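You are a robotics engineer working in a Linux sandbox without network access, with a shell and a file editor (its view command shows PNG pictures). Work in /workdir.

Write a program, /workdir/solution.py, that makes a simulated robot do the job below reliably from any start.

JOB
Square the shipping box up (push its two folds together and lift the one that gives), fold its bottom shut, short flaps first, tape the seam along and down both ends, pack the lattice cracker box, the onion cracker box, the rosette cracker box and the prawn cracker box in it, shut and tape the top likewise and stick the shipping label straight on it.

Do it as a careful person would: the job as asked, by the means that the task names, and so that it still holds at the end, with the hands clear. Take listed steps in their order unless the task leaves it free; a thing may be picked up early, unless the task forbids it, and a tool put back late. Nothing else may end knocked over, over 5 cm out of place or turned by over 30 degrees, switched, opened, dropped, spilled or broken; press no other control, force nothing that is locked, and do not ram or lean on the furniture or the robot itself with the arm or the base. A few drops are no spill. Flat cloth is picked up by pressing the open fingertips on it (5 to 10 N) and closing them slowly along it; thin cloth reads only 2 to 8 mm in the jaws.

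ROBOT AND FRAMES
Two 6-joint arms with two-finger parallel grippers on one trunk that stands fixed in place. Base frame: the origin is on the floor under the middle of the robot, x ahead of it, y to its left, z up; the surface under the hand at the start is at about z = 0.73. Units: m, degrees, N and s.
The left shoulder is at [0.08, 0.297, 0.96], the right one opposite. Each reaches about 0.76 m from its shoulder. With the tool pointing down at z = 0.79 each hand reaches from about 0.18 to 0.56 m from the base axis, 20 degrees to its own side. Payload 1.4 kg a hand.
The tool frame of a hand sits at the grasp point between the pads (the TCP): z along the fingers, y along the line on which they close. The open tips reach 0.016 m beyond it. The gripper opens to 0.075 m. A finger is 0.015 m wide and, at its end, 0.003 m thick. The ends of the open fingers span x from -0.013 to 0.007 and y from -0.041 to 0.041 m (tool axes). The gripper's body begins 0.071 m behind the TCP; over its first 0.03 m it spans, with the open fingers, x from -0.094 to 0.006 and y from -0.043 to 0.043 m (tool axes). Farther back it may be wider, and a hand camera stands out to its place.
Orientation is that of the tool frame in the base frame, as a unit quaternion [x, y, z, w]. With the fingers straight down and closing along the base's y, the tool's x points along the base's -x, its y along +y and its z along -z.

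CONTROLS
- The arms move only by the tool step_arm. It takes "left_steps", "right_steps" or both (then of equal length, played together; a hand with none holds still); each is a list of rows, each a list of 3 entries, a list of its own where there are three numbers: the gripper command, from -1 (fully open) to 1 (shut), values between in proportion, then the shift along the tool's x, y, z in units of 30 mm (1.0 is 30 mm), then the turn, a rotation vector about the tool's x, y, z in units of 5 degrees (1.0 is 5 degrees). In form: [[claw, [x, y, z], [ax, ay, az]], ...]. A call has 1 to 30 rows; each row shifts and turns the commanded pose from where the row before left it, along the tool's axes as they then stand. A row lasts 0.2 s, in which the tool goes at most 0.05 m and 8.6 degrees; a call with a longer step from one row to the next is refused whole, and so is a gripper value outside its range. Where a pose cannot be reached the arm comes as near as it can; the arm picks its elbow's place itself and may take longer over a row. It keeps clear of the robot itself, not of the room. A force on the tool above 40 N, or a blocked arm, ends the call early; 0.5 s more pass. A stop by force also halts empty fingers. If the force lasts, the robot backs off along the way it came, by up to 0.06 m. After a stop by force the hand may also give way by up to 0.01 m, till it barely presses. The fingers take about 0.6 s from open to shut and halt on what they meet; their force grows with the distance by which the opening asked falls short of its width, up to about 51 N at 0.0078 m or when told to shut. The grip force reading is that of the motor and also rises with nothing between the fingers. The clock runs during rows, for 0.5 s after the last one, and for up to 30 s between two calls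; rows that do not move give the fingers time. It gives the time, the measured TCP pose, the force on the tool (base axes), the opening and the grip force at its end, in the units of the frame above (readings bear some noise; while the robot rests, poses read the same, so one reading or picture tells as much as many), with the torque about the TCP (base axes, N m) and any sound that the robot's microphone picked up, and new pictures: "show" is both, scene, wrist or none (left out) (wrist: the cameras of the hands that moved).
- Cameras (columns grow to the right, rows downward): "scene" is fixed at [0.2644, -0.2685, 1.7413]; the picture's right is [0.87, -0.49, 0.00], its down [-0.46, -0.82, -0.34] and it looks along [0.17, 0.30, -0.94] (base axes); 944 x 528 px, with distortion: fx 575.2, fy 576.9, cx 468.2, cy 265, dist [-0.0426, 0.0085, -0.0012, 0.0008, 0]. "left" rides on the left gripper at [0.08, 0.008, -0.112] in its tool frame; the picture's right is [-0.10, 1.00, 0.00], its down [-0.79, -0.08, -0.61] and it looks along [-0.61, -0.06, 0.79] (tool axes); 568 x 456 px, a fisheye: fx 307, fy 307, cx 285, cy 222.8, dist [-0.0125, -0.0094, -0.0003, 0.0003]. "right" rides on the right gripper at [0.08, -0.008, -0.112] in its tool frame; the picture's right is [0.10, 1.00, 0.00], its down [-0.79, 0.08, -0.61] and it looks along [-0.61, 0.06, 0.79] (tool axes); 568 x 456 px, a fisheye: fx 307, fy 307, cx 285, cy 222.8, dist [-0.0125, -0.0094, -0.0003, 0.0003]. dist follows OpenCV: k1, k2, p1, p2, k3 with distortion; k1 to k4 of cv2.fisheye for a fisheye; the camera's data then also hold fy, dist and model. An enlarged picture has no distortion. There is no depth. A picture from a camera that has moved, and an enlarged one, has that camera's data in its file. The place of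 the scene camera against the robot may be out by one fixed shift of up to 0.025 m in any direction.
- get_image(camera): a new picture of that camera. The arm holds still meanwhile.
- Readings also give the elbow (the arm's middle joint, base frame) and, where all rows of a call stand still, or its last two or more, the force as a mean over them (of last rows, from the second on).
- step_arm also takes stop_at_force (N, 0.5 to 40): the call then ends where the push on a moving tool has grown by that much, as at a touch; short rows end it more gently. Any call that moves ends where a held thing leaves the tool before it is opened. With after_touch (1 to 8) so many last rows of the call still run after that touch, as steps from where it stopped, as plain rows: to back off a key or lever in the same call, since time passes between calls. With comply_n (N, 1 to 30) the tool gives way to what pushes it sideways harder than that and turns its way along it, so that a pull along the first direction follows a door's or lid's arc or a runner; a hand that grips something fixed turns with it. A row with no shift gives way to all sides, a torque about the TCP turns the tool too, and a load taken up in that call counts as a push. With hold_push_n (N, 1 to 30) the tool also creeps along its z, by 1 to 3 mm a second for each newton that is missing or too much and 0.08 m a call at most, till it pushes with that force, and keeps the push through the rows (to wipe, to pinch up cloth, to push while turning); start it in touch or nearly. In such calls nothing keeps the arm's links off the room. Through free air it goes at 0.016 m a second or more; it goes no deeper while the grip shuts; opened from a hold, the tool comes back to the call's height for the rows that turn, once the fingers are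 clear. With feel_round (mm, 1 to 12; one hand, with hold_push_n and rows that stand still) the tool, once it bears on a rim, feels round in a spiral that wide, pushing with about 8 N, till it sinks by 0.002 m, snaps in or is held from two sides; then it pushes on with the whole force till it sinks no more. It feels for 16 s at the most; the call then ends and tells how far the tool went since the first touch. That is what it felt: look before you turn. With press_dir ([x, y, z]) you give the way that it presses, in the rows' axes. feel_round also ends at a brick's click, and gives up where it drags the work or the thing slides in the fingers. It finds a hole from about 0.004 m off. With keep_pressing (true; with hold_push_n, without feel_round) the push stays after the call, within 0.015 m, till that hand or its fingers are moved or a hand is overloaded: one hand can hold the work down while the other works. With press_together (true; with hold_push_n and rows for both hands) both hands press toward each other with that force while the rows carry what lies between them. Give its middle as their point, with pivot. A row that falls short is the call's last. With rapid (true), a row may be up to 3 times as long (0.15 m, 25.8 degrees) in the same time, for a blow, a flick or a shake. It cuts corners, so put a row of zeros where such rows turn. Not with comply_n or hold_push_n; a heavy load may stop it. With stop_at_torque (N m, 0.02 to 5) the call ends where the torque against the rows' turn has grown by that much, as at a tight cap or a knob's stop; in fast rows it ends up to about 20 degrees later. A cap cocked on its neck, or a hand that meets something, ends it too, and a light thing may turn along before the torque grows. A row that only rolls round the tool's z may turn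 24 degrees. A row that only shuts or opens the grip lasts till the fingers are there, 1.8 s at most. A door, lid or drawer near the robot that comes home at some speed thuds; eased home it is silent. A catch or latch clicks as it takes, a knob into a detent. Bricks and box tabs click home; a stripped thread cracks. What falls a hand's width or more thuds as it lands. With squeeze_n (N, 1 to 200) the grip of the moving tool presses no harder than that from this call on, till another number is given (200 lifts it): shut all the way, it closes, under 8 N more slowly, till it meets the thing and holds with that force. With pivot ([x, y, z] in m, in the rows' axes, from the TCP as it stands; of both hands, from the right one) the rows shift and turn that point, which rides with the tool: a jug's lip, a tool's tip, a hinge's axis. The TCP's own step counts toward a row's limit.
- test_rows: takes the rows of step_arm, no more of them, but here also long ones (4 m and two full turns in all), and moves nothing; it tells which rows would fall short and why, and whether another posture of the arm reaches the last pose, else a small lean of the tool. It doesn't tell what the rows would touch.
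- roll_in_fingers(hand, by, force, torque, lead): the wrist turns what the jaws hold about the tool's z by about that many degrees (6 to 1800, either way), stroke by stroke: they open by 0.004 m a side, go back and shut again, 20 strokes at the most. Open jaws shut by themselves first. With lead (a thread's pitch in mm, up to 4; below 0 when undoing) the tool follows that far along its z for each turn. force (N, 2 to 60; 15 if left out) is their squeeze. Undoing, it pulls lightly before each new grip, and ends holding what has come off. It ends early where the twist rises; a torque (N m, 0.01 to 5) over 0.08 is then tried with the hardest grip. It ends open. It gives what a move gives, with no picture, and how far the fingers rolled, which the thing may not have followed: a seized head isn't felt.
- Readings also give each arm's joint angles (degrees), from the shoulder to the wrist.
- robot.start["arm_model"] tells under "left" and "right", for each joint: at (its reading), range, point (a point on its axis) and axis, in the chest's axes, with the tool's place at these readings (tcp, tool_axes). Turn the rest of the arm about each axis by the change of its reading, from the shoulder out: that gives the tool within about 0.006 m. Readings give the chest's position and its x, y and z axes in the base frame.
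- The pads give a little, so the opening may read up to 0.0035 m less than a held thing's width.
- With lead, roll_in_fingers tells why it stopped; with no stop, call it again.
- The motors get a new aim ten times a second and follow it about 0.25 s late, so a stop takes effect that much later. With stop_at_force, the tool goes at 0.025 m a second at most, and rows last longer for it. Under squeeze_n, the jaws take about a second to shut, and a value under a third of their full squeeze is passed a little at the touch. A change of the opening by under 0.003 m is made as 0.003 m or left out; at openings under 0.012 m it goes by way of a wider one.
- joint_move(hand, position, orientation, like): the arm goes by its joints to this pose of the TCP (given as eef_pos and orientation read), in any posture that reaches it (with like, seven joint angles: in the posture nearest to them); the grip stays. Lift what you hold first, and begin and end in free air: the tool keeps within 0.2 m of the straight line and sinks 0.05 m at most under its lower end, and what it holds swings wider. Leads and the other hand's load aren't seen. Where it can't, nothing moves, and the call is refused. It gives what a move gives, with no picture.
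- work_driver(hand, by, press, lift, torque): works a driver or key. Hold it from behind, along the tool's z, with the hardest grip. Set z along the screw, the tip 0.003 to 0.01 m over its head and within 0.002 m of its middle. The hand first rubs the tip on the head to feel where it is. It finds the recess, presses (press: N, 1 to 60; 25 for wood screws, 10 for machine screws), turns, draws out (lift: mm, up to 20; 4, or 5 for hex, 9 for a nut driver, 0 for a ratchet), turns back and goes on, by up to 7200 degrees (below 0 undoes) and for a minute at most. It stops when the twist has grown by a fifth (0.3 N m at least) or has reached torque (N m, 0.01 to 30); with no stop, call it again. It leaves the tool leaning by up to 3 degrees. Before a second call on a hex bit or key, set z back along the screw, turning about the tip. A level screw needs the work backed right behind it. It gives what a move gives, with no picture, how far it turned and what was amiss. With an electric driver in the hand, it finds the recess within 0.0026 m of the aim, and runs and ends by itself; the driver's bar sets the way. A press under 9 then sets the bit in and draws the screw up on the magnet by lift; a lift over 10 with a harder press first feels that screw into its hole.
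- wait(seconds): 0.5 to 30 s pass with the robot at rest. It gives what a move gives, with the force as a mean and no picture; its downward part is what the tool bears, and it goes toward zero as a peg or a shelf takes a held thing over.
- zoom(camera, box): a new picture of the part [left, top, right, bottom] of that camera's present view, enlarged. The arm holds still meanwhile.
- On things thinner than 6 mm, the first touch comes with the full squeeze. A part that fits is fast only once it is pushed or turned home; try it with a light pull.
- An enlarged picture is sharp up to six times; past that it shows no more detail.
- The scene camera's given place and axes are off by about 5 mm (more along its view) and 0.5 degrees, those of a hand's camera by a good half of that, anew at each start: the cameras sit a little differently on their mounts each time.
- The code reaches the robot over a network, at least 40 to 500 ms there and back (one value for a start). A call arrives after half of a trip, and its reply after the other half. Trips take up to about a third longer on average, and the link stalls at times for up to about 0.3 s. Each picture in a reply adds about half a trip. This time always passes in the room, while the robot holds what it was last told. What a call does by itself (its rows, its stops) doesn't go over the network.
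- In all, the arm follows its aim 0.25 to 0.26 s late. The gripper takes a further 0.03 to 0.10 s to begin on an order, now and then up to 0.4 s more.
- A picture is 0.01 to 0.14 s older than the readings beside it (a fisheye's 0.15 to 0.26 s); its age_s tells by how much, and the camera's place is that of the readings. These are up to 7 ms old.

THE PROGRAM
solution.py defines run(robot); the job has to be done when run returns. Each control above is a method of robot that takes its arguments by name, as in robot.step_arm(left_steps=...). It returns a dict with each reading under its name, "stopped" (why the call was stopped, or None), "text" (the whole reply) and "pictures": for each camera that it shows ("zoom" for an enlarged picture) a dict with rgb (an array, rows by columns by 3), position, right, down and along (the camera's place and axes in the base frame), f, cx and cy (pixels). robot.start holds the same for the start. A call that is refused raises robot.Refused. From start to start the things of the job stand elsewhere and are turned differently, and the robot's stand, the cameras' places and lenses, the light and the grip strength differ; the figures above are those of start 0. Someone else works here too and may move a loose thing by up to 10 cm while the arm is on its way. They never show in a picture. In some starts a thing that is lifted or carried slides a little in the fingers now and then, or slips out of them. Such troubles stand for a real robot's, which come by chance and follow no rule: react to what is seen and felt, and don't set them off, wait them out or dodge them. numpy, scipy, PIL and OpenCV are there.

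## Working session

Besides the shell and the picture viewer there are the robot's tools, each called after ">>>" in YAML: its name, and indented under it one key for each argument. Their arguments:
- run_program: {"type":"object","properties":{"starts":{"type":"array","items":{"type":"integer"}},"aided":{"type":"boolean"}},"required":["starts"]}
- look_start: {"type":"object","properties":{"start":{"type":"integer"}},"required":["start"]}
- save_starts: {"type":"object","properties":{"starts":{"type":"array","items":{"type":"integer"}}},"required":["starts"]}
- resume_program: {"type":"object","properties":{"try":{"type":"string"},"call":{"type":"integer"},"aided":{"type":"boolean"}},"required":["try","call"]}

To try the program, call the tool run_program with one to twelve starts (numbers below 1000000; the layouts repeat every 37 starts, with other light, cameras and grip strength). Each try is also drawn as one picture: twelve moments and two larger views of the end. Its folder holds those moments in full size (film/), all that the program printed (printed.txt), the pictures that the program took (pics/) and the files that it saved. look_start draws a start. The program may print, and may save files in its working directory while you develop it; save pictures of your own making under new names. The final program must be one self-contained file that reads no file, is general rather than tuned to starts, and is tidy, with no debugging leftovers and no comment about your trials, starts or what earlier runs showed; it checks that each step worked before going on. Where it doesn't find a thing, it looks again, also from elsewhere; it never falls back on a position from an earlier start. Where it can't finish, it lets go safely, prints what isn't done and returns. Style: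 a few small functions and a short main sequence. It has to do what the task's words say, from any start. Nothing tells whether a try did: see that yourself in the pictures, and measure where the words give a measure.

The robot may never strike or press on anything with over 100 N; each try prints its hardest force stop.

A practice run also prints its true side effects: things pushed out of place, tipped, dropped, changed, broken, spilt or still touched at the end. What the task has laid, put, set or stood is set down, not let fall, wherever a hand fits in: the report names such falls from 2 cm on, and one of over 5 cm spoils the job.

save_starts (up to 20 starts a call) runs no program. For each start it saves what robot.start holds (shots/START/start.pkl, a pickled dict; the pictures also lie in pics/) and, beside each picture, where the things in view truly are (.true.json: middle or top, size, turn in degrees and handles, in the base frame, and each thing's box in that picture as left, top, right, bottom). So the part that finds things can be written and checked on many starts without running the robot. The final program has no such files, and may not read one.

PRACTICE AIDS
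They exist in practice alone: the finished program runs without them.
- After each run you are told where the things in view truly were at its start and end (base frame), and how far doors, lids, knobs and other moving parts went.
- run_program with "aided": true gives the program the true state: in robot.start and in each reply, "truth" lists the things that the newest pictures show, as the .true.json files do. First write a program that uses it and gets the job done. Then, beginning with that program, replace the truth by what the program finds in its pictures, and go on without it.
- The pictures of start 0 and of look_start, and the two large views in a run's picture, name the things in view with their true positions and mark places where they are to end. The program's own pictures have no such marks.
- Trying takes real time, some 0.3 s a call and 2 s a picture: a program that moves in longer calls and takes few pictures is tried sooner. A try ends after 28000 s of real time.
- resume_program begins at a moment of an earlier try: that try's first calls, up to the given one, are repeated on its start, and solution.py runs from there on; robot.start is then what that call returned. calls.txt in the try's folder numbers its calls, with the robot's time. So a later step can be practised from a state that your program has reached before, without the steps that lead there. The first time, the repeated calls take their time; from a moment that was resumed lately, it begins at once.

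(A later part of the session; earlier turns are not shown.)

```bash
cd /workdir; ls; ls src dev; cat runs/085_start*/log.txt | head -150
```

```text
dev
lay.py
pics
runs
shots
solution.py
src
start0
dev:
build.sh
calchk.py
cam.py
col.py
crop.py
e1.py
e10.py
e11.py
e12.py
e13.py
e14.py
e15.py
e16.py
e17.py
e18.py
e19.py
e2.py
e20.py
e21.py
e22.py
e23.py
e24.py
e25.py
e26.py
e27.py
e28.py
e29.py
e3.py
e30.py
e31.py
e32.py
e33.py
e34.py
e35.py
e36.py
e37.py
e38.py
e39.py
e4.py
e40.py
e5.py
e6.py
e7.py
e8.py
e9.py
fl.py
gun.py
gunshape.py
kin.py
last.sh
lb.py
lib0.py
mk.sh
mk7.sh
mont.py
pk.py
pl.py
steps.py
top.py
tp.py
vis.py
vis2.py
vk.py

src:
a_geometry.py
b_arms.py
c_vision.py
d_scene.py
y_dev.py
z_test1.py
 find leaflet 1 [  0.43   -0.546 -34.441]; find flat 1 -6,-24/1; find label 1 -5,-23/1; find gun 1 False; find lattice 1 False; find onion 1 -7,-17/-0; find rosette 1 -2,-20/0; find prawn 1 -1,-18/-1;  SHORT 24 right hand : row 6 (row 6: the arm would meet the robot's body; short by 0.006 m and 5.0 degrees)
 find gun 13 False; find gun 3 108,95/-70; find lattice 13 False; find lattice 3 False; find lattice 3 False; find lattice 3 6,-3/-2;
 [('table', '[  0.426  -0.384 -45.661]'), ('leaflet', '[  0.43   -0.522 -35.717]'), ('flat', '2,-2/-1'), ('label', '6,-4/0'), ('onion', '9,-3/-1'), ('rosette', '5,-3/-1'), ('prawn', '8,-4/-1'), ('gun', '113,99/-72'), ('lattice', '7,-3/-2')] [ 0.5  0.1 -0.6 -2.1 -0.7 -3.9] [-1.2  0.4 -0.4  0.  -0.8  1.9] [ 8.178 16.622 -2.078]
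 find leaflet 1 [  0.491  -0.538 -53.284]; find flat 1 -9,-11/0; find label 1 -9,-15/3; find gun 1 23,4/-27; find lattice 1 False; find onion 1 False; find rosette 1 False; find prawn 1 False; find lattice 13 False; find lattice 3 False; find lattice 3 False; find lattice 3 False; find lattice 3 False;Traceback (most recent call last):
  File "solution.py", line 897, in run
    try: scene.survey()
         ~~~~~~~~~~~~^^
  File "solution.py", line 840, in survey
    self.find(name, views) or self.seek(name)
                              ~~~~~~~~~^^^^^^
  File "solution.py", line 854, in seek
    raise Trouble("the %s was not found" % name)
<run_path>.Trouble: the lattice was not found


 [('table', '[  0.497  -0.382 -44.731]'), ('leaflet', '[  0.51   -0.515 -53.75 ]'), ('flat', '-1,-0/0'), ('label', '-1,4/3'), ('gun', '41,23/-26')] [-0.8  0.8 -0.9  1.4 -1.3 -0.5] [ 0.5 -0.2  0.1  0.4  1.2 -1.1] [ 2.127 17.955 -1.646]
Traceback (most recent call last):
  File "solution.py", line 897, in run
    try: scene.survey()
         ~~~~~~~~~~~~^^
  File "solution.py", line 822, in survey
    self.find_table(overview)
    ~~~~~~~~~~~~~~~^^^^^^^^^^
  File "solution.py", line 754, in find_table
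    check(fit.share > 0.4, "the table was not found")
    ~~~~~^^^^^^^^^^^^^^^^^^^^^^^^^^^^^^^^^^^^^^^^^^^^
  File "solution.py", line 25, in check
    raise Trouble(complaint)
<run_path>.Trouble: the table was not found


 [] [0. 0. 0. 0. 0. 0.] [0. 0. 0. 0. 0. 0.] [0. 0. 0.]
 find leaflet 1 [  0.387  -0.556 -44.31 ]; find flat 1 -11,2/0; find label 1 False; find gun 1 False; find lattice 1 -22,1/-0; find onion 1 -25,-2/-0; find rosette 1 -23,-1/-0; find prawn 1 -22,5/1; find gun 13 False; find gun 3 False; find gun 3 False; find gun 3 False; find gun 3 False;Traceback (most recent call last):
  File "solution.py", line 897, in run
    try: scene.survey()
         ~~~~~~~~~~~~^^
  File "solution.py", line 840, in survey
    self.find(name, views) or self.seek(name)
                              ~~~~~~~~~^^^^^^
  File "solution.py", line 854, in seek
    raise Trouble("the %s was not found" % name)
<run_path>.Trouble: the gun was not found


 [('table', '[  0.357  -0.38  -44.11 ]'), ('leaflet', '[  0.408  -0.554 -41.278]'), ('flat', '-0,4/-0'), ('lattice', '-3,4/-0'), ('onion', '-3,7/-0'), ('rosette', '-1,6/-0'), ('prawn', '-2,9/0')] [-1.4  0.6 -0.1  2.2 -0.8  0.1] [ 0.3  0.   0.  -0.1 -0.3 -0.3] [21.418 -1.727  0.739]
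```

```bash
cd /workdir; cat src/a_geometry.py src/b_arms.py
```

```text
"""Squares up a shipping box, closes and tapes its bottom, packs it, closes and tapes its top and labels it.

Lengths are in metres, angles in degrees, and poses are 4 x 4 matrices in the base frame. In the box's own
frames x runs along the seam, from its left end to its right end, and y points away from the robot.
"""
import itertools

import cv2
import numpy as np
from scipy.optimize import least_squares
from scipy.spatial.transform import Rotation

X, Y, Z = EYE = np.eye(3)
TABLE = 0.73
OPEN = 0.075
RANDOM = np.random.default_rng(0)


class Trouble(Exception):
    """A step did not have the effect that it should have."""


def check(condition, complaint):
    if not condition:
        raise Trouble(complaint)


# ---------------------------------------------------------------- geometry

def length(v):
    return np.linalg.norm(v, axis=-1)


def unit(v):
    return np.asarray(v, float) / length(v)[..., None]


def grid(*axes):
    return np.stack(np.meshgrid(*axes, indexing="ij"), -1).reshape(-1, len(axes)).astype(float)


def spin(axis, angle):
    """Rotation about coordinate axis 0, 1 or 2; angle may be an array."""
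    t, i, j = np.radians(angle), (axis + 1) % 3, (axis + 2) % 3
    R = np.zeros(np.shape(t) + (3, 3))
    R[..., axis, axis] = 1
    R[..., i, i] = R[..., j, j] = np.cos(t)
    R[..., j, i], R[..., i, j] = np.sin(t), -np.sin(t)
    return R


def toward(heading):
    return spin(2, heading)[..., 0]


def heading_of(T):
    return np.degrees(np.arctan2(T[..., 1, 0], T[..., 0, 0]))


def wrapped(angle, period=360):
    return (angle + period / 2) % period - period / 2


def pose(p=(0, 0, 0), R=EYE):
    T = np.zeros(np.broadcast_shapes(np.shape(p)[:-1], np.shape(R)[:-2]) + (4, 4))
    T[..., :3, :3], T[..., :3, 3], T[..., 3, 3] = R, p, 1
    return T


def level(spot, z):
    """The level frame at height z over a spot (x, y, heading)."""
    spot = np.asarray(spot, float)
    return pose(spot * [1, 1, 0] + z * Z, spin(2, spot[..., 2]))


def spot_of(T):
    return np.array([T[0, 3], T[1, 3], heading_of(T)])


def shifted(T, d):
    return pose(T[..., :3, 3] + d, T[..., :3, :3])


def raised(T, dz):
    return shifted(T, dz * Z)


def backed(T, distance):
    return shifted(T, -distance * T[..., :3, 2])


def nudged(T, change):
    return pose(T[:3, 3] + change[3:], Rotation.from_rotvec(change[:3], degrees=True).as_matrix() @ T[:3, :3])


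def difference(A, B):
    """The change that nudges B into A."""
    return np.r_[Rotation.from_matrix(A[:3, :3] @ B[:3, :3].T).as_rotvec(degrees=True), A[:3, 3] - B[:3, 3]]


def blend(A, B, share):
    return nudged(A, share * difference(B, A))


def inverse(T):
    return np.linalg.inv(T)


def place(T, P):
    """A point, or rows of points, of the frame or frames T in the base frame."""
    if np.ndim(P) == 1:
        return T[..., :3, :3] @ P + T[..., :3, 3]
    return P @ np.swapaxes(T[..., :3, :3], -1, -2) + T[..., None, :3, 3]


def frame(z, x):
    y = unit(np.cross(z, x))
    return np.array([np.cross(y, unit(z)), y, unit(z)]).T


def down(heading=0, pitch=0):
    """Fingers down, then swung by pitch toward the heading."""
    return spin(2, heading) @ spin(1, -np.asarray(pitch)) @ np.diag([-1., 1, -1])


def tip_at(p, R, x=-0.003):
    """The tool pose that has the end of the fingers, at x across their width, at p."""
    return pose(np.asarray(p) - R @ [x, 0, 0.016], R)


def block_gap(centres, radii, block):
    """Distances of spheres from a block, which is a frame and three half sizes."""
    T, half = block
    d = np.abs((centres - T[..., None, :3, 3]) @ T[..., :3, :3]) - half
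    return length(np.maximum(d, 0)) + np.minimum(d.max(-1), 0) - radii


# ---------------------------------------------------------------- the arms

LIMITS = np.array([[-148, -88, 28.8, -88, 2, -118], [148, 118, 175, 88, 178, 118]])
STIFFNESS = np.array([80, 80, 80, 10, 10, 10])
WRIST = np.array([0.044, 0, 0.1665])
FINGER = [(0.003, 0.012, 0.004), (-0.009, 0.012, 0.004), (0.002, -0.025, 0.005), (-0.045, -0.025, 0.005),
          (0, -0.055, 0.007), (-0.07, -0.052, 0.006)]
PALM = [(x, y, -0.086, 0.016) for y in (-0.028, 0.028) for x in (-0.079, -0.044, -0.009)] + [
    (-0.044, 0, -0.122, 0.036), (-0.044, 0, -0.1665, 0.04), (0.03, 0, -0.122, 0.012), (0.085, 0, -0.118, 0.022)]
TRUNK = (pose((0, 0, 0.89)), np.array([0.13, 0.36, 0.02]))
STRAIGHT_EDGE, SLANTED_EDGE = 0.007, -0.013


class Arm:
    """One arm. Angles and poses are the true ones: what the motors read plus the offsets found by the camera."""

    def __init__(self, name, side):
        self.name, self.side = name, side
        self.axis = np.array([0.06, 0.3 * side, 0.96])
        self.offset, self.lag, self.miss = np.zeros((3, 6))
        self.jaws = self.width = OPEN
        self.q = self.aim = self.mount = None
        self.adrift = False
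        self.carry(None)

    def carry(self, spheres, weight=0., centre=(0, 0, 0), tip=(0, 0, 0.016)):
        """Notes what the hand holds, and the point at which it pushes on things."""
        self.held = np.zeros((0, 4)) if spheres is None else np.array(spheres)
        self.weight, self.centre, self.tip = weight, np.array(centre), np.array(tip)

    @property
    def pose(self):
        return self.fk(self.q)

    def links(self, q):
        """The joints' places, their axes and the tool pose."""
        s, R, p, places, axes = self.side, EYE, self.axis, [], []
        chain = ((2, -s, (0.02, 0, 0)), (1, 1, (0, 0, 0.264)), (1, 1, (-0.06, 0, 0.245)),
                 (1, 1, (0, 0, 0.074)), (0, -s, (0, 0, 0)), (2, -s, WRIST))
        for i, (axis, sign, step) in enumerate(chain):
            R = R @ spin(axis, sign * (q[..., i] - 90 * (i == 4)))
            places.append(p + 0 * R[..., 0])
            axes.append(sign * R[..., axis])
            p = p + R @ step
        return np.stack(places, -2), np.stack(axes, -2), pose(p, R)

    def fk(self, q):
        return self.links(q)[2]

    def ik(self, T):
        """Joint angles for a pose; out of reach, the elbow's angle runs on below its limit."""
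        R, angle = T[..., :3, :3], lambda y, x: np.degrees(np.arctan2(y, x))
        wrist = T[..., :3, 3] - R @ WRIST - self.axis
        swing = angle(wrist[..., 1], wrist[..., 0])
        M = spin(2, -swing) @ R
        pitch = (angle(M[..., 0, 2], M[..., 2, 2]) + 45) % 360 - 45
        yaw = np.degrees(np.arcsin(np.clip(-M[..., 1, 2], -1, 1)))
        M = spin(0, -yaw) @ spin(1, -pitch) @ M
        r = length(wrist[..., :2]) - 0.02 - 0.074 * np.sin(np.radians(pitch))
        z = wrist[..., 2] - 0.074 * np.cos(np.radians(pitch))
        a, b = 0.264, np.hypot(0.06, 0.245)
        cosine = (r * r + z * z - a * a - b * b) / (2 * a * b)
        bend = np.arccos(np.clip(cosine, -1, 1))
        shoulder = angle(r, z) - angle(b * np.sin(bend), a + b * np.cos(bend))
        elbow = np.degrees(bend) + angle(0.06, 0.245)
        return np.stack([-self.side * swing, shoulder, elbow - 100 * np.maximum(cosine - 1, 0), pitch - shoulder - elbow,
                         90 - self.side * yaw, -self.side * angle(M[..., 1, 0], M[..., 0, 0])], -1)

    def margin(self, T, force=None):
        """Degrees that are left to the nearest joint limit."""
        q = (self.ik(T) if force is None else self.pushing(T, force)) - self.offset
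        return np.minimum(q - LIMITS[0], LIMITS[1] - q).min(-1)

    def pushing(self, T, force):
        """The aim at which the soft joints bear the load and push with this force at pose T."""
        q = self.ik(T)
        places, axes, _ = self.links(q)
        moment = sum(np.cross(place(T, point)[..., None, :] - places, np.asarray(push)[..., None, :])
                     for push, point in ((force, self.tip), (self.weight * Z, self.centre)))
        return q + np.degrees((axes * moment).sum(-1) / STIFFNESS)

    def as_read(self, T):
        """The nearest pose within the joints' limits, as the motors count it."""
        q = self.ik(T) - self.offset
        check(self.margin(T) > -15, "the %s hand cannot reach far enough" % self.name)
        return self.fk(np.clip(q, LIMITS[0] - [-1, -1, 5, -1, -1, -1], LIMITS[1] - 1))

    def spheres(self, T=None, width=None):
        """Centres and radii of spheres that cover the hand, the arm and what it holds."""
        T, y = self.pose if T is None else T, (self.width if width is None else width) / 2 + 0.002
        hand = np.vstack([[(x, s * y, z, r) for s in (-1, 1) for x, z, r in FINGER], PALM])
        places, axes, _ = self.links(self.ik(T))
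        shoulder, elbow, knuckle, wrist = (places[..., i, :] for i in (1, 2, 3, 4))
        arm = [wrist + 0.07 * self.side * axes[..., 4, :], knuckle + 0.04 * self.side * axes[..., 4, :]]
        arm += [shoulder + k * (elbow - shoulder) for k in (0.3, 0.65, 1)]
        arm += [elbow + k * (knuckle - elbow) for k in (0.25, 0.5, 0.75, 1)]
        centres = np.concatenate([place(T, hand[:, :3]), np.stack(arm, -2), place(T, self.held[:, :3])], -2)
        return centres, np.r_[hand[:, 3], [0.034] * 2, [0.045] * 3, [0.04] * 4, self.held[:, 3]]

    def clearance(self, T, blocks, width=None, other=None, floor=TABLE):
        centres, radii = self.spheres(T, width)
        gap = centres[..., 2] - radii - floor
        for block in blocks:
            gap = np.minimum(gap, block_gap(centres, radii, block))
        gap = np.minimum(gap, block_gap(centres, np.where(np.isin(range(len(radii)), (24, 25)), -1, radii), TRUNK))
        if other is not None:
            gap = np.minimum(gap, (length(centres[..., None, :] - other[0]) - other[1]).min(-1) - radii - 0.02)
        return gap.min(-1)

    def route(self, goal, blocks, other):
        """Poses that lead to the goal by two via points of the joints, clear of the blocks and the other arm."""
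        ends = np.array([self.aim, goal])
        first, last = self.ik(ends)
        width, share = max(self.width, self.jaws), np.linspace(0, 1, 13)[1:, None]
        room = self.clearance(ends, blocks, width, other) - 0.003

        def cost(vias):
            knots = np.concatenate([np.tile(first, (len(vias), 1, 1)), vias, np.tile(last, (len(vias), 1, 1))], 1)
            T = self.fk((knots[:, :-1, None] * (1 - share) + knots[:, 1:, None] * share).reshape(len(vias), -1, 6))
            P = T[..., :3, 3]
            need = np.minimum(0.035, (room + 0.3 * length(P[:, :, None] - ends[:, :3, 3])).min(-1))
            lack = np.maximum(need - self.clearance(T, blocks, width, other), 0).max(1)
            way = length(np.diff(P, axis=1)).sum(1) + np.abs(np.diff(knots, axis=1)).max(-1).sum(1) / 400
            return 100 * lack + way, lack, T

        vias = np.array([[first + (last - first) * k / 3 for k in (1, 2)]])
        costs, lack, T = cost(vias)
        for count, spread in enumerate((30, 30, 15, 15, 8, 40, 20, 10)):
            if lack[costs.argmin()] < (0.004 if count > 4 else 1e-6 if count == 0 else -1):
                break
            noise = RANDOM.normal(size=(60, 2, 6)) * spread * [0.6, 0.7, 0.7, 1, 1, 1] * (np.arange(60) > 0)[:, None, None]
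            vias = np.clip(vias[[costs.argmin()]] + noise, LIMITS[0] + self.offset + 6, LIMITS[1] + self.offset - 6)
            costs, lack, T = cost(vias)
        return list(T[costs.argmin(), 2::3])


class Rig:
    """Moves the two arms. A goal is a pose, or a pose and the force with which to push there."""

    def __init__(self, robot):
        self.robot, self.heard = robot, ""
        self.left, self.right = self.arms = Arm("left", 1), Arm("right", -1)
        self.read(robot.start)
        for arm in self.arms:
            arm.aim, arm.mount = arm.pose, inverse(arm.pose) @ camera_pose(robot.start["pictures"][arm.name])

    def other(self, arm):
        return self.left if arm is self.right else self.right

    def read(self, reply):
        self.heard += " " + str(reply.get("heard") or "")
        for arm in self.arms:
            T = pose(reply[arm.name + "_eef_pos"], Rotation.from_quat(reply[arm.name + "_orientation"]).as_matrix())
            arm.q, arm.width = arm.ik(T) + arm.offset, reply[arm.name + "_grip_width"]

    def play(self, ways, speed=0.03, turn=6, hold=0, **options):
        """Takes the arms' aims through the poses of their ways, together."""
        aims = {arm: [arm.aim] for arm in ways}
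        for i in range(max(map(len, ways.values()))):
            legs = {arm: (aims[arm][-1], way[min(i, len(way) - 1)]) for arm, way in ways.items()}
            changes = [difference(*leg) for leg in legs.values()]
            rows = int(np.ceil(max(max(length(d[:3]) / turn, length(d[3:]) / speed, 1e-3) for d in changes)))
            for arm, leg in legs.items():
                aims[arm] += [blend(*leg, (k + 1) / rows) for k in range(rows)]
        aims = {arm: way[1:] + way[-1:] * hold for arm, way in aims.items()}
        while any(aims.values()):
            done = self.send({arm: way[:30] for arm, way in aims.items()}, options)
            aims = {arm: way[done:] for arm, way in aims.items()}

    def send(self, ways, options):
        """One call of step_arm; returns how many of its rows are done with."""
        steps = {}
        for arm, way in ways.items():
            T = np.array([arm.as_read(aim) for aim in [arm.aim] + way])
            D = inverse(T[:-1]) @ T[1:]
            turns = Rotation.from_matrix(D[:, :3, :3]).as_rotvec(degrees=True)
            options = dict(options, rapid=True) if length(turns).max() > 8.5 or length(D[:, :3, 3]).max() > 0.049 else options
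            steps[arm.name + "_steps"] = [[1 - 2 * arm.jaws / OPEN, list(d / 0.03), list(w / 5)] for d, w in zip(D[:, :3, 3], turns)]
        try:
            reply = self.robot.step_arm(**steps, **options)
        except self.robot.Refused as refusal:
            raise Trouble("a move was refused: %s" % refusal)
        self.read(reply)
        for arm, way in ways.items():
            lost = reply["stopped"] or arm.name + " hand out of reach" in reply["text"]
            arm.aim, arm.adrift = (arm.pose, True) if lost else (way[-1], arm.adrift)
        if not reply["stopped"]:
            return 30
        check("left the tool" in reply["stopped"], reply["stopped"])
        return 1 + int(np.argmin(sum(length(np.array(way)[:, :3, 3] - arm.pose[:3, 3]) for arm, way in ways.items())))

    def go(self, goals, learn=0., slack=0.04, touching=(), **options):
        """Moves through one goal or a list of goals for each arm.

        With learn, that share of the last miss is added to the aim, up to slack, to make up for the joints'
        friction. For an arm that is touching a surface, the miss along its push is left out of that.
        """
        ways, last = {}, {}
        for arm, way in goals.items():
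            way = [g if isinstance(g, tuple) else (g, 0 * Z) for g in (way if isinstance(way, list) else [way])]
            arm.lag = arm.lag + learn * arm.miss if learn else np.zeros(6)
            T = way[-1][0]
            arm.lag *= min(1, slack / max(length(arm.fk(arm.ik(T) + arm.lag)[:3, 3] - T[:3, 3]), 1e-6))
            arm.lag = np.clip(arm.lag, -15, 15)
            ways[arm], last[arm] = [arm.fk(arm.pushing(T, force) + arm.lag) for T, force in way], way[-1]
        self.play(ways, **options)
        errors = []
        for arm, (T, force) in last.items():
            error = place(T, arm.tip) - place(arm.pose, arm.tip)
            if arm in touching:
                depth = error @ unit(force) * unit(force)
                T, error = shifted(T, -depth), error - depth
            arm.miss = arm.ik(T) - arm.q
            errors.append(length(error))
        return max(errors)

    def settle(self, goals, tries=2, tolerance=0.005, learn=1., speed=0.012, **options):
        """Goes to the goals and corrects the aim until the hands are there."""
        for _ in range(tries):
            error = self.go(goals, learn, speed=speed, **options)
            if error < tolerance:
                break
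        return error

    def grip(self, arm, width, rows=3, **options):
        arm.jaws = width
        self.play({arm: [arm.aim]}, hold=rows, **options)

    def transit(self, arm, goal, blocks, width=None, speed=0.04):
        """Goes to a pose in free air by a way that keeps clear of things."""
        arm.jaws = arm.jaws if width is None else width
        self.go({arm: arm.route(goal, blocks, self.other(arm).spheres())}, speed=speed, turn=speed * 180)
        if arm.adrift and not len(arm.held):
            T, q = arm.as_read(arm.aim), arm.ik(arm.aim) - arm.offset
            try:
                self.read(self.robot.joint_move(hand=arm.name, position=list(T[:3, 3]), like=list(np.insert(q, 2, 0)),
                                                orientation=list(Rotation.from_matrix(T[:3, :3]).as_quat())))
            except self.robot.Refused:
                return
            arm.adrift, arm.miss = False, arm.ik(goal) - arm.q
```

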